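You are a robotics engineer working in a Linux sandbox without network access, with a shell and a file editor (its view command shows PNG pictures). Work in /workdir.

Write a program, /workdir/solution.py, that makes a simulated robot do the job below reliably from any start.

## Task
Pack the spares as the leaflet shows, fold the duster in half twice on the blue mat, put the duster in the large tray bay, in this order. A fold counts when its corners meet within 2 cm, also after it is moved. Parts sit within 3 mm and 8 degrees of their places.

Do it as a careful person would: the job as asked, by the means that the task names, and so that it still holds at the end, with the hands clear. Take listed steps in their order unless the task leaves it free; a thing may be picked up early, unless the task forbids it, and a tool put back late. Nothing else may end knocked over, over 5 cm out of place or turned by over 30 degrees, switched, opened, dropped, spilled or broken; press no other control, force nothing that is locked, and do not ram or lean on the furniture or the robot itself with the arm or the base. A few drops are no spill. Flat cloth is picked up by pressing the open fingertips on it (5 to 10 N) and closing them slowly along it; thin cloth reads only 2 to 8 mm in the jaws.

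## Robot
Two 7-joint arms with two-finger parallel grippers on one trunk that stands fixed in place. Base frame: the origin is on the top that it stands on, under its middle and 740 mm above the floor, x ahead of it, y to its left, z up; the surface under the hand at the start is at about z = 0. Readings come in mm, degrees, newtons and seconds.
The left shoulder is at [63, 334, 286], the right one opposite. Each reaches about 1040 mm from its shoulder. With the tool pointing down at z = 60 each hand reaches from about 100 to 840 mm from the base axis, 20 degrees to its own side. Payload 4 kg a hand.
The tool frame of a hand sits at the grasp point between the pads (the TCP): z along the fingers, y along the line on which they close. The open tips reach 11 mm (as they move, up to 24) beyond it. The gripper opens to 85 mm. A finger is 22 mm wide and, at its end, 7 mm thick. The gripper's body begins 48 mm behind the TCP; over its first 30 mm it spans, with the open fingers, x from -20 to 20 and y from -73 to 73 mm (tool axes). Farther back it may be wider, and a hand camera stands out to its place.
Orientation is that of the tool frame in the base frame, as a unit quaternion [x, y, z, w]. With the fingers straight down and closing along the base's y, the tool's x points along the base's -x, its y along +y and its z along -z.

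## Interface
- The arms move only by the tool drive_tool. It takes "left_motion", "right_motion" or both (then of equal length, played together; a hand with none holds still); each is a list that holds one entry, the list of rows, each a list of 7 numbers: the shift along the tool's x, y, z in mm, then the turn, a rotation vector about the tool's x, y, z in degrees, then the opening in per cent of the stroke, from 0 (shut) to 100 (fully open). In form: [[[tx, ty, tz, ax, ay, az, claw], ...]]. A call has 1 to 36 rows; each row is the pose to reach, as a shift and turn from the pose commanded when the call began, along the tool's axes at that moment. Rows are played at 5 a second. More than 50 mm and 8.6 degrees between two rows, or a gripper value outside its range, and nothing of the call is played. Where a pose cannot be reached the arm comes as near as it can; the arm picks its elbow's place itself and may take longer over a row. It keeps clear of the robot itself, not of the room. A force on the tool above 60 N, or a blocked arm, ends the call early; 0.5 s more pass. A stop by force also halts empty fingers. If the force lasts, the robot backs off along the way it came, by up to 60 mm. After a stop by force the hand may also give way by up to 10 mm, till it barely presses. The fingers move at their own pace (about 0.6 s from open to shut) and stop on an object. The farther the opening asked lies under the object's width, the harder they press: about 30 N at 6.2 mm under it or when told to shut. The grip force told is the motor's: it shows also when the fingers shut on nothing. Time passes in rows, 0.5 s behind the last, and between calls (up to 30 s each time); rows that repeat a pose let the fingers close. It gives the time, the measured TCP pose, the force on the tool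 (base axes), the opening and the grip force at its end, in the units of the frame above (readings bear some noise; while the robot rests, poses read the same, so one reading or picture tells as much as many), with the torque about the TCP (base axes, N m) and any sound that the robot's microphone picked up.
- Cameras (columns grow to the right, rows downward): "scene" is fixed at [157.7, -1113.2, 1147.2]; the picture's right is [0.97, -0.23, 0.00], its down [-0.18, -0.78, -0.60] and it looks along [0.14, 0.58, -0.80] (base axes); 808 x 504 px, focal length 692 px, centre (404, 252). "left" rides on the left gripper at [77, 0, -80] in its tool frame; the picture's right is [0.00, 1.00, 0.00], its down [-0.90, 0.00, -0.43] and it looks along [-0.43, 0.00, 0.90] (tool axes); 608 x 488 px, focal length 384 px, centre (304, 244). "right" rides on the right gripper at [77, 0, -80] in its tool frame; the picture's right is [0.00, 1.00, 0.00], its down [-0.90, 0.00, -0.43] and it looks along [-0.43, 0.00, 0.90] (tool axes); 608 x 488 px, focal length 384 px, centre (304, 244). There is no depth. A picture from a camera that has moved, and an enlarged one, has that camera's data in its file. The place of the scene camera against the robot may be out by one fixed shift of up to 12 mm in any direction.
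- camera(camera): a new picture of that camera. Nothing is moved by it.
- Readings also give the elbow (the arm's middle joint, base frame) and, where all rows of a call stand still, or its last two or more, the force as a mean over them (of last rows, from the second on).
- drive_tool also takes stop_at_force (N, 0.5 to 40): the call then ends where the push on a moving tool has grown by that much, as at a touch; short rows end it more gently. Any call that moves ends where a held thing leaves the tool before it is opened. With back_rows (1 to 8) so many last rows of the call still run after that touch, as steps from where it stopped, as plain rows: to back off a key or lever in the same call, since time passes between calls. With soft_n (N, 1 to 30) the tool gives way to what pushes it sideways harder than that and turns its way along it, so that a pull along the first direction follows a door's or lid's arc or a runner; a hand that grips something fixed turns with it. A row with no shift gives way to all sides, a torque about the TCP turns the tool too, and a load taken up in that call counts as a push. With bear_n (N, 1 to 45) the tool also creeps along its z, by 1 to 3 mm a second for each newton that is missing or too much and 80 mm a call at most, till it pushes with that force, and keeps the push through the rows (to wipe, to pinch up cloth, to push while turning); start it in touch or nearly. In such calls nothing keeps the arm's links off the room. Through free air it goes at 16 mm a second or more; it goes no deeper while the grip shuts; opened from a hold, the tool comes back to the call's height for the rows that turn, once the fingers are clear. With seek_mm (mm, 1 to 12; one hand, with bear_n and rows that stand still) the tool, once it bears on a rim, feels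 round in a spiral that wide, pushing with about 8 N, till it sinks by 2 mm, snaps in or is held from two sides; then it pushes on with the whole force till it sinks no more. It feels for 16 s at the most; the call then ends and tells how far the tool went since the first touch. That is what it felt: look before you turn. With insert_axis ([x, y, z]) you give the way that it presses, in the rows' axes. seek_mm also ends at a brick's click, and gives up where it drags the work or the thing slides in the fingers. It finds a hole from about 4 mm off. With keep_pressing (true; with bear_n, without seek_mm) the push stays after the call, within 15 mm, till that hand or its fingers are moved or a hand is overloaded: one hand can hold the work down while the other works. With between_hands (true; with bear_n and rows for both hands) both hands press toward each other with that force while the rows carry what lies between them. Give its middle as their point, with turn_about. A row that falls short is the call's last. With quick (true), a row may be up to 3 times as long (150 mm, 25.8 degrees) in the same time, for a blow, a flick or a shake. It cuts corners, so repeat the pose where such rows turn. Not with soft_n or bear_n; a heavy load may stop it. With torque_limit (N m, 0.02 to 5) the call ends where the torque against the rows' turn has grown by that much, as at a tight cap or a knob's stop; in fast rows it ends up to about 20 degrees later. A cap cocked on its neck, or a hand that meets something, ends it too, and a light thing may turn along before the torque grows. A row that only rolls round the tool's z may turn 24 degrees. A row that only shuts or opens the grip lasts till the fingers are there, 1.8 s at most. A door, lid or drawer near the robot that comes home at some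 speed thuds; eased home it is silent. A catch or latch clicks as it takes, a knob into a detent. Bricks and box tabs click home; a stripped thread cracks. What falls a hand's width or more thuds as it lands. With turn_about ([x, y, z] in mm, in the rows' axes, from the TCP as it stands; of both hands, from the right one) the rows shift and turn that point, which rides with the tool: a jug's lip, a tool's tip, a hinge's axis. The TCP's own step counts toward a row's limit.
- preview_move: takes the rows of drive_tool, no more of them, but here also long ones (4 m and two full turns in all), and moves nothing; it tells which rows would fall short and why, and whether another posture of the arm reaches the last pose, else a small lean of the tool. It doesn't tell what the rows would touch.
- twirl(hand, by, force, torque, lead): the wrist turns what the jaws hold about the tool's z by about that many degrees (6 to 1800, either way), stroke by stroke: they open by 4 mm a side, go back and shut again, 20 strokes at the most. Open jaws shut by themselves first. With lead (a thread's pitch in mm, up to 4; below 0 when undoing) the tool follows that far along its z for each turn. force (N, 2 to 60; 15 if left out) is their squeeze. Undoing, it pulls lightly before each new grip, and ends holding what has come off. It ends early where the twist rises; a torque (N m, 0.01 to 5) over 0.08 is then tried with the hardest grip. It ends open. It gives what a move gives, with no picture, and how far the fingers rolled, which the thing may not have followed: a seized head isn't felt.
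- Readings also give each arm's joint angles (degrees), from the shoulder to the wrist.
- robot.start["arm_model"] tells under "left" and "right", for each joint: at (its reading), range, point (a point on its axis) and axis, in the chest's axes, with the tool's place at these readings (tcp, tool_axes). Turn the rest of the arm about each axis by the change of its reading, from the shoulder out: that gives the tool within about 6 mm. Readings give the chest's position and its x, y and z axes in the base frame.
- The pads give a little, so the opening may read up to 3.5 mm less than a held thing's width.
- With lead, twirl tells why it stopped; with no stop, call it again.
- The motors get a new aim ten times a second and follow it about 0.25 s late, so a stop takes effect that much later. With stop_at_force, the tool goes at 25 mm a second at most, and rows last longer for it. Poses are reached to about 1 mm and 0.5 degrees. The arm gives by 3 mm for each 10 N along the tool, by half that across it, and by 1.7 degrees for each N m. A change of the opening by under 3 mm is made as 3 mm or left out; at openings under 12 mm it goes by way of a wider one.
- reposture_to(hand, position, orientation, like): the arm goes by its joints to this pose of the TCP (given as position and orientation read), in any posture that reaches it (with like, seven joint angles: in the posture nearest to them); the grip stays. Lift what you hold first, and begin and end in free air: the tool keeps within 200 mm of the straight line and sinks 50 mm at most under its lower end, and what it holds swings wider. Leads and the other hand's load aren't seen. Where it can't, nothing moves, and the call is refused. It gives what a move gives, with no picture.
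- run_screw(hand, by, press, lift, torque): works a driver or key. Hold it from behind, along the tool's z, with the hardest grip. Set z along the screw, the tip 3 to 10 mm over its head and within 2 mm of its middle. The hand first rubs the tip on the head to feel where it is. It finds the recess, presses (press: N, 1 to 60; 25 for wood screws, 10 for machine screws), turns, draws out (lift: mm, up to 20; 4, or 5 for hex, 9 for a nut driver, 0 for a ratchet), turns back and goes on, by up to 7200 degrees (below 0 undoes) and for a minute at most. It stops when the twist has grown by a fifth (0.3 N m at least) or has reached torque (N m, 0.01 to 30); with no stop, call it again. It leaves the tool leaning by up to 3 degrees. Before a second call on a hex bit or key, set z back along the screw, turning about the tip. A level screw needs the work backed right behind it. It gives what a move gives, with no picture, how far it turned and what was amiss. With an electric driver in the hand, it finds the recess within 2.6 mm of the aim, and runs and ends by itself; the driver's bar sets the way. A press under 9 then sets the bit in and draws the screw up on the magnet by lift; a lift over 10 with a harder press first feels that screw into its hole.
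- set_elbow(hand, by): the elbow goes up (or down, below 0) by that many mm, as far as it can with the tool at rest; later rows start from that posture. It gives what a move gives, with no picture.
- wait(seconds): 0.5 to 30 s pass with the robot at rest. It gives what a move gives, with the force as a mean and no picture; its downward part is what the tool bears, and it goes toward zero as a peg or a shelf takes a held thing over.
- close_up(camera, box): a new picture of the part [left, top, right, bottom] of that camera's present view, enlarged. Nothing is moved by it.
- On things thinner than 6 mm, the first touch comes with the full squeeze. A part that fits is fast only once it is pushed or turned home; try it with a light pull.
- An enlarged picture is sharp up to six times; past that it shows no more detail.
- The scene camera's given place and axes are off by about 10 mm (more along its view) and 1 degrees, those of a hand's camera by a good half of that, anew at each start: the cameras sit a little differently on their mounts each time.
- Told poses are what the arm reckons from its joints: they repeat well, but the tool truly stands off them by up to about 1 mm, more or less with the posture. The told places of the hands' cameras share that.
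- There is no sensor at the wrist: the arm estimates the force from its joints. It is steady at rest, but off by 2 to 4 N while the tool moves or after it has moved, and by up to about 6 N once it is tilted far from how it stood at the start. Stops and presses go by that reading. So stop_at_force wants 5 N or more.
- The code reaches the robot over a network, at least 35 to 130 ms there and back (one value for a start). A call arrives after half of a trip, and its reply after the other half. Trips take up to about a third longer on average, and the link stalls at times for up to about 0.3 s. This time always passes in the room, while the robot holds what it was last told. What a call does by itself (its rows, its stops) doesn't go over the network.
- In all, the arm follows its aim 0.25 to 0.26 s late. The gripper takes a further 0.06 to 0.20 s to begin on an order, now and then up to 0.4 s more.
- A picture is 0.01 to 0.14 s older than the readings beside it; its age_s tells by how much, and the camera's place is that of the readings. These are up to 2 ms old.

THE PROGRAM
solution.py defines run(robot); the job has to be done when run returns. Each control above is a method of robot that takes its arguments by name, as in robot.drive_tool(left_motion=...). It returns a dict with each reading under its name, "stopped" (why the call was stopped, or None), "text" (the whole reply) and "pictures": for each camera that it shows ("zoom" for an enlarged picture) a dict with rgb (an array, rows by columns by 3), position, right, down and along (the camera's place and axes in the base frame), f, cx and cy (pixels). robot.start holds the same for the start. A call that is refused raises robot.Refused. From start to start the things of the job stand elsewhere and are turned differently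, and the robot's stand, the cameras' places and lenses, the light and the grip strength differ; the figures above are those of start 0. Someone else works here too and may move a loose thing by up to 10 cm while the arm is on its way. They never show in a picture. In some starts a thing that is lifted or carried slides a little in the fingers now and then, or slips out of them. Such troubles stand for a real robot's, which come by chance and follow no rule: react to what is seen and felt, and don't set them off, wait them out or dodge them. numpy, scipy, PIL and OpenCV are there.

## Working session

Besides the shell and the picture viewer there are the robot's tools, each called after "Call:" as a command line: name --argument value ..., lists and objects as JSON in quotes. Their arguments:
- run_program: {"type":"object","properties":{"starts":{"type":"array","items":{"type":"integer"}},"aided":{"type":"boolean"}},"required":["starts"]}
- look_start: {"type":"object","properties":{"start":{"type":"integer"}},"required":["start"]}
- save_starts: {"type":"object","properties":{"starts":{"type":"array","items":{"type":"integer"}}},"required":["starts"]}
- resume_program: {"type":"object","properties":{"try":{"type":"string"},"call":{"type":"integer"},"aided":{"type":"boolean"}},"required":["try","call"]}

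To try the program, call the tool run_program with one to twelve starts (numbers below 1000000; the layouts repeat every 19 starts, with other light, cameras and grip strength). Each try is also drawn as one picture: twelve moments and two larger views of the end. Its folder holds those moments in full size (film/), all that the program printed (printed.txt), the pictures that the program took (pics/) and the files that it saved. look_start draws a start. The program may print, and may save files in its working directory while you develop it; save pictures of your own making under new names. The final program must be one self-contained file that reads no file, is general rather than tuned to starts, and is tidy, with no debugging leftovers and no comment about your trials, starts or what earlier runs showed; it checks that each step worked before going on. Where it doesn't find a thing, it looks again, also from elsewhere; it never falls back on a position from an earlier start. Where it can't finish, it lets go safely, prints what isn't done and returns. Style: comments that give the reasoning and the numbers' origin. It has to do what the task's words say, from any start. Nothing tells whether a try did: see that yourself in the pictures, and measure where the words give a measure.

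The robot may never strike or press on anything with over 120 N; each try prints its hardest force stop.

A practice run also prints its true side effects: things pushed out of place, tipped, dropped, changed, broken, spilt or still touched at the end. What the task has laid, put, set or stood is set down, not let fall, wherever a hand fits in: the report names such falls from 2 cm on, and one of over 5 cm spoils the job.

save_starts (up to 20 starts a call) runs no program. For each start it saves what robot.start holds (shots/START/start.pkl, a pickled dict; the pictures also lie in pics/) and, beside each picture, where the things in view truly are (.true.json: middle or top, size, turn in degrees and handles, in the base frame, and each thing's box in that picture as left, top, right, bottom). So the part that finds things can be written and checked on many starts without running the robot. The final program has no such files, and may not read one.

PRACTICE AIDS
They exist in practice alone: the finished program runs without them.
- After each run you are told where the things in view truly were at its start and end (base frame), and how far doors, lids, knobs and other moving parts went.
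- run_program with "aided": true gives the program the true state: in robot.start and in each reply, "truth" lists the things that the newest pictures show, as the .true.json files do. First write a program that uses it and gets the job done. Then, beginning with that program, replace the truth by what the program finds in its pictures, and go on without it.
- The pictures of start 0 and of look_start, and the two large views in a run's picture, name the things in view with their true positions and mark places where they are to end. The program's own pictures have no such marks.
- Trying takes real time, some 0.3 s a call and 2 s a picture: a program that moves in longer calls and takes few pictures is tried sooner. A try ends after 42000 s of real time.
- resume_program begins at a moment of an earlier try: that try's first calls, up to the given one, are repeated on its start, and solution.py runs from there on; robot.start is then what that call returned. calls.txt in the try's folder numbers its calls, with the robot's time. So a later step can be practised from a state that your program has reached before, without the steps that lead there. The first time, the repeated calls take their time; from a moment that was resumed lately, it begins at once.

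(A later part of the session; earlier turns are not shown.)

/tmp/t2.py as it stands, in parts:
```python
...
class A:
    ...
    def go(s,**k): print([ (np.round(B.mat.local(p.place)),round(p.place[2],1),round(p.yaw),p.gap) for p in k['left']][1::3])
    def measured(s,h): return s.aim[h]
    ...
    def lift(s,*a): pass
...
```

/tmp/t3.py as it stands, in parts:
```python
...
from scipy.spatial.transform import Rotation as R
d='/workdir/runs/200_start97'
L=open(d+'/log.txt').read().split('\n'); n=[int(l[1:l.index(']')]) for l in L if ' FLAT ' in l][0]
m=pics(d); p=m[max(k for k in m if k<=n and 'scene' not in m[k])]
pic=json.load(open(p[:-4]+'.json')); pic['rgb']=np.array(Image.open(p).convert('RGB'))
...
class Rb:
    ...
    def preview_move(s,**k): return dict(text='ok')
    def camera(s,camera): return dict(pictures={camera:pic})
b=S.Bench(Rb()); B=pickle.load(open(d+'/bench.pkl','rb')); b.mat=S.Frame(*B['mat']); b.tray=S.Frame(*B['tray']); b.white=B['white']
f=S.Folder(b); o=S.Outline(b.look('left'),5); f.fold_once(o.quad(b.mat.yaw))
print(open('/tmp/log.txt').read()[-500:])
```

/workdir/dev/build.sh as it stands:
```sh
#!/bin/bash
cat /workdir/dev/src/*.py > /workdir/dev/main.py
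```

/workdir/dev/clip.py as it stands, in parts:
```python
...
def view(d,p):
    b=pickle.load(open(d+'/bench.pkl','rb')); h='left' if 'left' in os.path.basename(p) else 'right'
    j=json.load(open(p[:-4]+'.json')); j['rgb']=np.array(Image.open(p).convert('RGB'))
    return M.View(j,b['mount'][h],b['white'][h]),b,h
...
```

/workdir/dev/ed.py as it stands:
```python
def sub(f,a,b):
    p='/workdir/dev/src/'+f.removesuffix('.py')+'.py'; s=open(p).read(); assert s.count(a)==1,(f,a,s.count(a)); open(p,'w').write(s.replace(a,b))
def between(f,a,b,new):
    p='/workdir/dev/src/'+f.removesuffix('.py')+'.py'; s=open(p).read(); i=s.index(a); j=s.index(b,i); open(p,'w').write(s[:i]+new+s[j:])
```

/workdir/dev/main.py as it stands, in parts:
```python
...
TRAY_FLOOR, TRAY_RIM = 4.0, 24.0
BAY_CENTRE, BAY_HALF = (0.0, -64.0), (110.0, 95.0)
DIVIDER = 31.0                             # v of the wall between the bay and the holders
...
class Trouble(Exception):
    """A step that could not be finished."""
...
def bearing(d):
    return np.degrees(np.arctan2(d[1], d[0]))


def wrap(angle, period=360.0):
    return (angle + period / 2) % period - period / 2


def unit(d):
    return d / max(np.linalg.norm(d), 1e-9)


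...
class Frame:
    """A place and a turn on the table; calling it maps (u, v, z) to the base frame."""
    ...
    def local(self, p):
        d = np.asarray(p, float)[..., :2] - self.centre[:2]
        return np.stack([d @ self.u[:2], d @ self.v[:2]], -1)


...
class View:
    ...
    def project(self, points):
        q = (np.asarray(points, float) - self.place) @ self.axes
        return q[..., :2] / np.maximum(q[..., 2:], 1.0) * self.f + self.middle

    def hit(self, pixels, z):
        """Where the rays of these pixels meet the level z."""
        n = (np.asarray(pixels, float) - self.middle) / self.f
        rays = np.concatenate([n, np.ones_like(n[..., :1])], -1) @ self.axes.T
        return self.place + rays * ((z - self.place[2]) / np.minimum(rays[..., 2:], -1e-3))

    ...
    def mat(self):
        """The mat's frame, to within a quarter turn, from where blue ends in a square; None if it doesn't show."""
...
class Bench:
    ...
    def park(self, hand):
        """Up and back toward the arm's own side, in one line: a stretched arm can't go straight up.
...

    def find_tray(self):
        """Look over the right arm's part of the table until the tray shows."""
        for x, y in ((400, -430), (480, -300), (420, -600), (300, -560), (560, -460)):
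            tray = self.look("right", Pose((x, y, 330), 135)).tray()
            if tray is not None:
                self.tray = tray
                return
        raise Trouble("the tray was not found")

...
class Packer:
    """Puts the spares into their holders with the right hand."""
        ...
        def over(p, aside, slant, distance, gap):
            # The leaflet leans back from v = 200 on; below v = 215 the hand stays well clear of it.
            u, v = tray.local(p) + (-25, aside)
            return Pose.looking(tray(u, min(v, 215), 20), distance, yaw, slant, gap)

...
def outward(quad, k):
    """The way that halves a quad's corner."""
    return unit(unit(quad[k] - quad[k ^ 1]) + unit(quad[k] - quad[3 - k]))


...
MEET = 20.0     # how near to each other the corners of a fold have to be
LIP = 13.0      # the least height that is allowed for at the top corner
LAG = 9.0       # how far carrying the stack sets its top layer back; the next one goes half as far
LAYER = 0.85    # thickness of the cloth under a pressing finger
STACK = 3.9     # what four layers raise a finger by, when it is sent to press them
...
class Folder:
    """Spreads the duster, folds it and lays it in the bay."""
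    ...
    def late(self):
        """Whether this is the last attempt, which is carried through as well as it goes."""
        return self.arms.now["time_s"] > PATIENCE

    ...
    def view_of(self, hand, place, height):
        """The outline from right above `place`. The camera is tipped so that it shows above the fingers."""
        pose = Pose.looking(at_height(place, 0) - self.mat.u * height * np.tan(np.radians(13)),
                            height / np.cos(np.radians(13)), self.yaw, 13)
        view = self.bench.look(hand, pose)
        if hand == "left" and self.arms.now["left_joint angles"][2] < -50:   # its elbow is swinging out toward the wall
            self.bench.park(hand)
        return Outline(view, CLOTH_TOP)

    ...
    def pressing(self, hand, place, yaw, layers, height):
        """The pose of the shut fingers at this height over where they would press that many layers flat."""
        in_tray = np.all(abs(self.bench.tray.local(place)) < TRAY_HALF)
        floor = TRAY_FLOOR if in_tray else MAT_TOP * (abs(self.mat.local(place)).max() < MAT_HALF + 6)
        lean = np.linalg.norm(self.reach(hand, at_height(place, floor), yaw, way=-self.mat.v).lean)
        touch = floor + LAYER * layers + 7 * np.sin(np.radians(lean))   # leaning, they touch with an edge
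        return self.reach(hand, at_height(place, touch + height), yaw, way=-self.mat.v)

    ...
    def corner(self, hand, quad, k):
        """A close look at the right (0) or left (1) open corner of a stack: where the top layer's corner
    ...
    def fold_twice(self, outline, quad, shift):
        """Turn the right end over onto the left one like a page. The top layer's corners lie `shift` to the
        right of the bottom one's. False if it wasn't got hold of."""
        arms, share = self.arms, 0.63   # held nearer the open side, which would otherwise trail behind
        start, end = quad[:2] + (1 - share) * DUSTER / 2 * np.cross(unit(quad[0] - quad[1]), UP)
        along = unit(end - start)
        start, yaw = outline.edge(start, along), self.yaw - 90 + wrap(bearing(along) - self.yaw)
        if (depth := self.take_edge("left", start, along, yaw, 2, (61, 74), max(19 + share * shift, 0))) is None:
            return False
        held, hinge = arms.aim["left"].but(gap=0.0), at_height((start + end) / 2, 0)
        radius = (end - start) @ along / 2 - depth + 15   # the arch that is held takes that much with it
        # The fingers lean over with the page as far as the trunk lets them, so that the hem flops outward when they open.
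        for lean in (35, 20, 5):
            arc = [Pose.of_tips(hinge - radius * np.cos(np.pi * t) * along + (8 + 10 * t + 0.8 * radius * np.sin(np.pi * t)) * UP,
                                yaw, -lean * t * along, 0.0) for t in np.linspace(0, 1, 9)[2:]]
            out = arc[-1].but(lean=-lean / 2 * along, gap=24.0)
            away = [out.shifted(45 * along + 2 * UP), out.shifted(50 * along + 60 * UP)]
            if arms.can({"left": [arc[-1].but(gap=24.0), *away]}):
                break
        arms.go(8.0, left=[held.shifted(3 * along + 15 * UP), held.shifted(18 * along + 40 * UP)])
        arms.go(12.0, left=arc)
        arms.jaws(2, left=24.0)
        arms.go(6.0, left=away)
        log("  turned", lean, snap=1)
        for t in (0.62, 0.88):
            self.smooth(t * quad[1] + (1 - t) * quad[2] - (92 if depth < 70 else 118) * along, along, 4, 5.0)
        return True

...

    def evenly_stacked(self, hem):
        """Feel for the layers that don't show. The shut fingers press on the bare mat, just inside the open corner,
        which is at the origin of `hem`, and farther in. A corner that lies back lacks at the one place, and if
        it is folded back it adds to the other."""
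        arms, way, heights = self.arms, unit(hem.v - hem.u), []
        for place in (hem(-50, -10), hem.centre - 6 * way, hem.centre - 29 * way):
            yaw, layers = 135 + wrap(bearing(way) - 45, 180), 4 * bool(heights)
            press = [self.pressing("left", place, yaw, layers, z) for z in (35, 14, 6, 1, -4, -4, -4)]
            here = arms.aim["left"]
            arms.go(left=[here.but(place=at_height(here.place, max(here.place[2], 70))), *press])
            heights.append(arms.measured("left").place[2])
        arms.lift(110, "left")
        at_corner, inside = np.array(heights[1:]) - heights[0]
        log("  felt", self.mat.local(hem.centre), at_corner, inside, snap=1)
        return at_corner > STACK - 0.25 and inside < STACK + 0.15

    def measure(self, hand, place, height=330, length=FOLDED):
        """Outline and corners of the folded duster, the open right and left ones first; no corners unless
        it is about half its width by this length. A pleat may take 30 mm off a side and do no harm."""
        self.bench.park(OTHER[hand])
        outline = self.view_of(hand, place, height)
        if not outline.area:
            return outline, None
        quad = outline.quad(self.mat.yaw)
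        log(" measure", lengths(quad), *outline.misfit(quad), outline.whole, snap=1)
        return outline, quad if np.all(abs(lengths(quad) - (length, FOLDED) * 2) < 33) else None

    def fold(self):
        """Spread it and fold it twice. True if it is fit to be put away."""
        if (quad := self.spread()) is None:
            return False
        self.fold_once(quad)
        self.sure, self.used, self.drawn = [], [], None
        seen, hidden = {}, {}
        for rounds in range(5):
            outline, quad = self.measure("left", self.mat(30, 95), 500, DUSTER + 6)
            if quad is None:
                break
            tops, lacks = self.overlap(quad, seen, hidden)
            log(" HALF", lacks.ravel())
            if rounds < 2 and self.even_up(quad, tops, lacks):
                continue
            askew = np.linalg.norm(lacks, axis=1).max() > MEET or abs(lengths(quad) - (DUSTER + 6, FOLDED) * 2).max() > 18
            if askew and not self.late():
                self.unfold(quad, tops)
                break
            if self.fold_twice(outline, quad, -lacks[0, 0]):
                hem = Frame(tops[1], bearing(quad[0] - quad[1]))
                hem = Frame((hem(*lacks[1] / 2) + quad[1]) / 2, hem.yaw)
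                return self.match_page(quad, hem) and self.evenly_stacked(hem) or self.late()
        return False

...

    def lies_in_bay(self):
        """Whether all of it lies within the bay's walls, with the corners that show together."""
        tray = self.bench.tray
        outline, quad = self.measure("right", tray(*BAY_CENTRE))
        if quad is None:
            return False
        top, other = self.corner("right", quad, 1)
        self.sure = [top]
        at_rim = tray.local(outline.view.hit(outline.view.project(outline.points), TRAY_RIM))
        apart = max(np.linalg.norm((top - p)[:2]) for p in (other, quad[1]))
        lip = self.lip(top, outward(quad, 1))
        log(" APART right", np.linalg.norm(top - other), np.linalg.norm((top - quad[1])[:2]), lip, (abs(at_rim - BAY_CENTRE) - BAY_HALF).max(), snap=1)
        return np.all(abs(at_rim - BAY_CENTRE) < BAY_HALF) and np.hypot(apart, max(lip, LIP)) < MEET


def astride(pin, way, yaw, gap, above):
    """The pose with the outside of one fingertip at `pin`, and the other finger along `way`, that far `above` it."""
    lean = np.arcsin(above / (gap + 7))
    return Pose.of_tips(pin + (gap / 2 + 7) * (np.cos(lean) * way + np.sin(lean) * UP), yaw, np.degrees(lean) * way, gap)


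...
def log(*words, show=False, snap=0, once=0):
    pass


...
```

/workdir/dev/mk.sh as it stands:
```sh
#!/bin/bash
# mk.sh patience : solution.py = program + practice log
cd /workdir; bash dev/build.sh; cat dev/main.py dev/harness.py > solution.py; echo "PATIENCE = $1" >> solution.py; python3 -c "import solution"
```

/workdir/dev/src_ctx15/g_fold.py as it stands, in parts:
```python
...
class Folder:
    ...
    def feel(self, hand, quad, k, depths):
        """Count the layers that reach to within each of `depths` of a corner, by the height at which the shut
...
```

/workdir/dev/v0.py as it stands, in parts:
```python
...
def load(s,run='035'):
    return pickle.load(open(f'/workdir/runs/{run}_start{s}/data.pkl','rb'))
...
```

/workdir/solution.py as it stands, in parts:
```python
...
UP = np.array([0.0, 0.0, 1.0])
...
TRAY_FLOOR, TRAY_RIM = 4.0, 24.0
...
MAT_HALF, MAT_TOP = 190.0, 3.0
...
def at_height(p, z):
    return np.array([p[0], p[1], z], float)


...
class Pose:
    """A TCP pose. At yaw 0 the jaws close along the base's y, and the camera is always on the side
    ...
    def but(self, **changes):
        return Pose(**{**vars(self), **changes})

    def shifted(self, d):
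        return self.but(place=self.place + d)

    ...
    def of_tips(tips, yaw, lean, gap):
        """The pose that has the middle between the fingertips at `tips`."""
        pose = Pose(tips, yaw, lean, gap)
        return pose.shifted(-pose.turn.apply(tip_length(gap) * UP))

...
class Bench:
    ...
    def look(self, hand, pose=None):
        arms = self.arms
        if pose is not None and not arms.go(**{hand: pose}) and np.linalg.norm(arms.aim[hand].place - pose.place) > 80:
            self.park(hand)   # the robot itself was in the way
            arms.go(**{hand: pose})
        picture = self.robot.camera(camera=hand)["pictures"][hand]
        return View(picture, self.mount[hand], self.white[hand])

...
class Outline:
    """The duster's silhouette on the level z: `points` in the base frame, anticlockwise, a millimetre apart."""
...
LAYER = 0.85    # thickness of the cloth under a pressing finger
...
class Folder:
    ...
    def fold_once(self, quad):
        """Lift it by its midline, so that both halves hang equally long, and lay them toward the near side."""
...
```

```bash
cd /workdir && python3 - <<'E'
import sys; sys.path.insert(0,'dev')
from ed import *
sub('d_bench','''    def find_tray(self):''','''    def unwind(self):
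        """Park the left arm if its elbow is swinging out toward the wall, or its wrist has flipped over."""
        joints = self.arms.now["left_joint angles"]
        if joints[2] < -50 or abs(joints[4]) > 90:
            self.park("left")

    def find_tray(self):''')
sub('g_fold','''        if hand == "left" and self.arms.now["left_joint angles"][2] < -50:   # its elbow is swinging out toward the wall
            self.bench.park(hand)
''','''        self.bench.unwind()
''')
sub('g_fold','''        log("  turned", lean, snap=1)
''','''        log("  turned", lean, snap=1)
        self.bench.unwind()
''')
sub('g_fold','LAG = 9.0 ','LAG = 7.0 ')
between('g_fold','    def evenly_stacked','    def measure(','''    def feel(self, hand, places, yaw, depth=4):
        """How much higher the shut fingers stay on each of these places of the stack than on the first, which is bare."""
        arms, heights = self.arms, []
        for place in places:
            press = [self.pressing(hand, place, yaw, 4 * bool(heights), z) for z in (70, 35, 14, 6, 1, -depth, -depth, -depth)]
            arms.lift(press[1].place[2], hand)
            arms.go(**{hand: press[bool(heights):]})
            heights.append(arms.measured(hand).place[2])
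        arms.lift(110, hand)
        log("  felt", hand, depth, self.mat.local(places[1]), *np.array(heights[1:]) - heights[0], snap=1)
        return np.array(heights[1:]) - heights[0]

    def evenly_stacked(self, hand, hem, within):
        """Feel for the layers that don't show: press `within` so many mm of the open corner, which is at the origin
        of `hem`, and farther in. A corner that lies back lacks at the one place, and if it is folded back it adds to the other."""
        way = unit(hem.u - hem.v)
        at_corner, inside = self.feel(hand, (hem(-38, -15), hem.centre + (within - 7) * way, hem.centre + 29 * way),
                                      135 + wrap(bearing(way) - 45, 180))
        return at_corner > STACK - 0.45 and inside < STACK + 0.25

''')
sub('g_fold','self.evenly_stacked(hem) or self.late()','self.evenly_stacked("left", hem, 13) or self.late()')
between('g_fold','    def lies_in_bay','\n\ndef astride','''    def looks_neat(self):
        """If all of it lies within the bay's walls, with the corners that show together: the frame of the top corner,
        and how far from under that the others may be."""
        tray = self.bench.tray
        outline, quad = self.measure("right", tray(*BAY_CENTRE))
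        if quad is None:
            return None
        top, other = self.corner("right", quad, 1)
        self.sure = [top]
        at_rim = tray.local(outline.view.hit(outline.view.project(outline.points), TRAY_RIM))
        apart = max(np.linalg.norm((top - p)[:2]) for p in (other, quad[1]))
        lip = self.lip(top, outward(quad, 1))
        log(" APART right", np.linalg.norm(top - other), np.linalg.norm((top - quad[1])[:2]), lip, (abs(at_rim - BAY_CENTRE) - BAY_HALF).max(), snap=1)
        if np.all(abs(at_rim - BAY_CENTRE) < BAY_HALF) and np.hypot(apart, max(lip, LIP)) < MEET:
            return Frame(top, bearing(quad[0] - quad[1])), np.sqrt(MEET ** 2 - lip ** 2)
        return None

    def lies_in_bay(self):
        """Whether it lies in the bay with its corners together: by sight, by touch, and by sight again after that."""
        if (seen := self.looks_neat()) is None:
            return False
        hem, within = seen
        u, v = self.bench.tray.local(hem.centre)
        room = u > -50 and v < DIVIDER - 17   # for the fingers beside the walls
        return room and self.evenly_stacked("right", hem, within - 2) and self.looks_neat() is not None
''')
E
cat > dev/once.py <<'E'


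# practice: with the aid, cloth only, one attempt that is always carried to the bay, and extra probes there
_run, _survey, _in_bay, _match, _even = run, Folder.survey, Folder.lies_in_bay, Folder.match_page, Folder.evenly_stacked


def _short_survey(s, *a):
    if s.arms.now["time_s"] > 520:
        raise Trouble("practice limit")
    return _survey(s, *a)


def _m(s, *a):
    log(" MATCH", _match(s, *a))
    return True


def _e(s, hand, *a):
    ok = _even(s, hand, *a)
    log(" EVEN", hand, ok)
    return ok or hand == "left"


def _again(s):
    ok = _in_bay(s)
    log(" VERDICT", ok, round(s.arms.now["time_s"]))
    if s.sure:
        u, v = s.bench.tray.local(s.sure[0])
        if -50 < u < 30 and -30 < v < 14:
            hem = Frame(s.sure[0], s.bench.tray.yaw)
            way = unit(hem.u - hem.v)
            for depth in (2, 4):
                s.feel("right", [hem(-38, -15)] + [hem.centre + d * way for d in (-2, 3, 8, 13, 22, 32)], 135 + wrap(bearing(way) - 45, 180), depth)
    return True


def run(robot):
    if "truth" in robot.start:
        Packer.survey = Packer.pack_all = lambda s: None
        Packer.misplaced = lambda s: []
        Folder.survey, Folder.lies_in_bay, Folder.match_page, Folder.evenly_stacked = _short_survey, _again, _m, _e
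    _run(robot)
E
cat /tmp/t2.py
```

```text
import sys,glob; sys.path.insert(0,'/workdir/dev')
from clip import *
import types
M.log=lambda *w,**k: print('   ',*w)
np.set_printoptions(precision=1,suppress=True)
for s in (44,48,54):
    d=f'/workdir/runs/198_start{s}'; m=pics(d); ks=[k for k in m if 'right' in m[k]][-3:]
    ks=[k for k in ks if k>max(m)-12]
    v,b,h=view(d,m[ks[0]]); v2,_,_=view(d,m[ks[-1]])
    B=types.SimpleNamespace(arms=types.SimpleNamespace(now={}),mat=M.Frame(*b['mat']),tray=M.Frame(*b['tray']),park=lambda h:None)
    q=[v,v2,v]
    def look(h,p):
        e=p.eased(h); print('  look',B.tray.local(p.place),p.place,round(p.yaw),p.lean,e.lean,'cam',B.tray.local(p.place+p.turn.apply(M.CAMERA_AT)),(p.place+p.turn.apply(M.CAMERA_AT))[2]); return q.pop(0)
    B.look=look
    F=M.Folder(B); print(s,B.tray.yaw,B.mat.yaw,F.lies_in_bay())
hem=M.Frame(B.mat(-105,157),B.mat.yaw); quad=np.array([B.mat(170,157,5),B.mat(-107,160,5),B.mat(-107,20,5),B.mat(170,20,5)])
for t,o in (((-24,2),(-25,1)),((4,-8),(0,0)),((-10,2),(-10,6))):
    F.corner=lambda *a:(hem(*t),hem(*o)); F.draw=lambda s,w,l:None; F.sweep_out=lambda *a:print('sweep',a)
    print(t,o,F.match_page(quad,hem))
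seen,hid={},{}
for c in ({0:((131,154),(177,133)),1:((-104,152),(-105,152))},{0:((174,143),(178,135)),1:((-85,176),(-83,177))}):
    F.corner=lambda h,q,k:tuple(B.mat(*p) for p in c[k]); t,l=F.overlap(quad,seen,hid); print(l, F.even_up(quad,t,l))
class A:
    aim={'left':M.Pose((200,50,200),270,gap=0.0)}
    def go(s,**k): print([ (np.round(B.mat.local(p.place)),round(p.place[2],1),round(p.yaw),p.gap) for p in k['left']][1::3])
    def measured(s,h): return s.aim[h]
    def force(s,h): return 0
    def lift(s,*a): pass
F.arms=A(); print(F.evenly_stacked(hem))
```

```bash
cd /workdir && python3 - <<'E'
import sys; sys.path.insert(0,'dev')
from ed import *
sub('g_fold','def evenly_stacked(self, hand, hem, within):','def evenly_stacked(self, hand, bare, hem, within):')
sub('g_fold','''(hem(-38, -15), hem.centre + (within - 7) * way, hem.centre + 29 * way),
                                      135''','''(bare, hem.centre + (within - 7) * way, hem.centre + 29 * way),
                                      135''')
sub('g_fold','self.evenly_stacked("left", hem, 13)','self.evenly_stacked("left", hem(-50, -10), hem, 13)')
sub('g_fold','self.evenly_stacked("right", hem, within - 2)','self.evenly_stacked("right", self.bench.tray(-82, -12), hem, within - 2)')
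E
sed -i 's/\[hem(-38, -15)\]/[s.bench.tray(-82, -12)]/' dev/once.py
bash dev/mk.sh 330 && cat dev/once.py >> solution.py && python3 - <<'E'
s=open('/tmp/t3.py').read()
s=s.replace("200_start97","201_start108").replace("    def camera(s,camera): return dict(pictures={camera:pic})","""    def camera(s,camera):
        p=Q[0]; Q.append(Q.pop(0)); pic=json.load(open(p[:-4]+'.json')); pic['rgb']=np.array(Image.open(p).convert('RGB')); return dict(pictures={camera:pic})
Q=[m[k] for k in (255,257,259)]""").replace("o=S.Outline(b.look('left'),5); f.fold_once(o.quad(b.mat.yaw))","b.mount=B['mount']; b.arms.reposture=lambda *a:None; print(S._again(f))").replace("-500:","-1500:")
open('/tmp/t4.py','w').write(s)
E
rm -f /tmp/log.txt; python3 /tmp/t4.py | awk 'NR<16 || /^\[/'
```

```text
l 21 [220. 110. 330.] [ 0.  0. -1.] 85 []
r 23 [ 268. -406.  235.] [ 0.1 -0.1 -1. ] 0 []
r 17 [ 314. -411.  129.] [ 0.1  0.1 -1. ] 0 []
r 21 [ 390. -470.  135.] [-0.2  0.4 -0.9] 0 []
r 20 [ 290. -350.   25.] [-0.1 -0.1 -1. ] 0 []
r 2 [ 290. -350.   66.] [-0.1 -0.1 -1. ] 0 []
r 8 [ 332. -379.   27.] [-0.  0. -1.] 0 []
r 2 [ 332. -379.   66.] [-0.  0. -1.] 0 []
r 7 [ 330. -398.   27.] [-0.  0. -1.] 0 []
r 3 [ 330. -398.  110.] [-0.  0. -1.] 0 []
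r 9 [ 290. -350.   27.] [-0.1 -0.1 -1. ] 0 []
r 2 [ 290. -350.   66.] [-0.1 -0.1 -1. ] 0 []
r 8 [ 332. -367.   29.] [-0.  0. -1.] 0 []
r 2 [ 332. -367.   66.] [-0.  0. -1.] 0 []
r 7 [ 332. -372.   29.] [-0.  0. -1.] 0 []
[3]  truth 
[3]  measure [133.4 140.9 127.4 138.4] [2.9 0.9 4.1 0.9] 6.34 True 
[5]   corner 1 [293.7   5.2] [293.5   3.7] [291.5   1.8] 
[7]  APART right 2.72 1.47 5.74 -15.52 
[13]   felt right 4 [300.2  -3.9] 2.66 2.66 
[13]  VERDICT False 0
[27]   felt right 2 [292.1   5.2] 2.66 2.66 2.66 2.66 2.66 2.66 
[41]   felt right 4 [292.1   5.2] 2.66 2.66 2.66 2.66 2.66 2.66 
```

```bash
cd /workdir && python3 - <<'E'
import sys; sys.path.insert(0,'dev')
from ed import *
sub('g_fold','''            press = [self.pressing(hand, place, yaw, 4 * bool(heights), z) for z in (70, 35, 14, 6, 1, -depth, -depth, -depth)]
''','''            flat = Pose.of_tips(at_height(place, places[0][2] + 4 * LAYER * bool(heights)), yaw, 0 * UP, 0.0).but(exact=True)
            press = [flat.shifted(z * UP) for z in (70, 35, 14, 6, 1, -depth, -depth, -depth)]
''')
sub('g_fold','hem(-50, -10), hem, 13','hem(-50, -10, MAT_TOP), hem, 13')
sub('g_fold','self.bench.tray(-82, -12)','self.bench.tray(-66, 0, TRAY_FLOOR)')
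E
sed -i 's/tray(-82, -12)/tray(-66, 0, 4)/' dev/once.py
bash dev/mk.sh 330 && cat dev/once.py >> solution.py; rm -f /tmp/log.txt; python3 /tmp/t4.py | awk 'NR<12 || /^\[/'
```

```text
l 21 [220. 110. 330.] [ 0.  0. -1.] 85 []
r 23 [ 268. -406.  235.] [ 0.1 -0.1 -1. ] 0 []
r 17 [ 314. -411.  129.] [ 0.1  0.1 -1. ] 0 []
r 21 [ 390. -470.  135.] [-0.2  0.4 -0.9] 0 []
r 20 [ 308. -355.   24.] [ 0.  0. -1.] 0 []
r 2 [ 308. -355.   66.] [ 0.  0. -1.] 0 []
r 7 [ 332. -379.   27.] [ 0.  0. -1.] 0 []
r 2 [ 332. -379.   66.] [ 0.  0. -1.] 0 []
r 7 [ 330. -398.   27.] [ 0.  0. -1.] 0 []
r 3 [ 330. -398.  110.] [ 0.  0. -1.] 0 []
r 9 [ 308. -355.   26.] [ 0.  0. -1.] 0 []
[3]  truth 
[3]  measure [133.4 140.9 127.4 138.4] [2.9 0.9 4.1 0.9] 6.34 True 
[5]   corner 1 [293.7   5.2] [293.5   3.7] [291.5   1.8] 
[7]  APART right 2.72 1.47 5.74 -15.52 
[13]   felt right 4 [300.2  -3.9] 3.4 3.4 
[13]  VERDICT False 0
[27]   felt right 2 [292.1   5.2] 3.4 3.4 3.4 3.4 3.4 3.4 
[41]   felt right 4 [292.1   5.2] 3.4 3.4 3.4 3.4 3.4 3.4 
```

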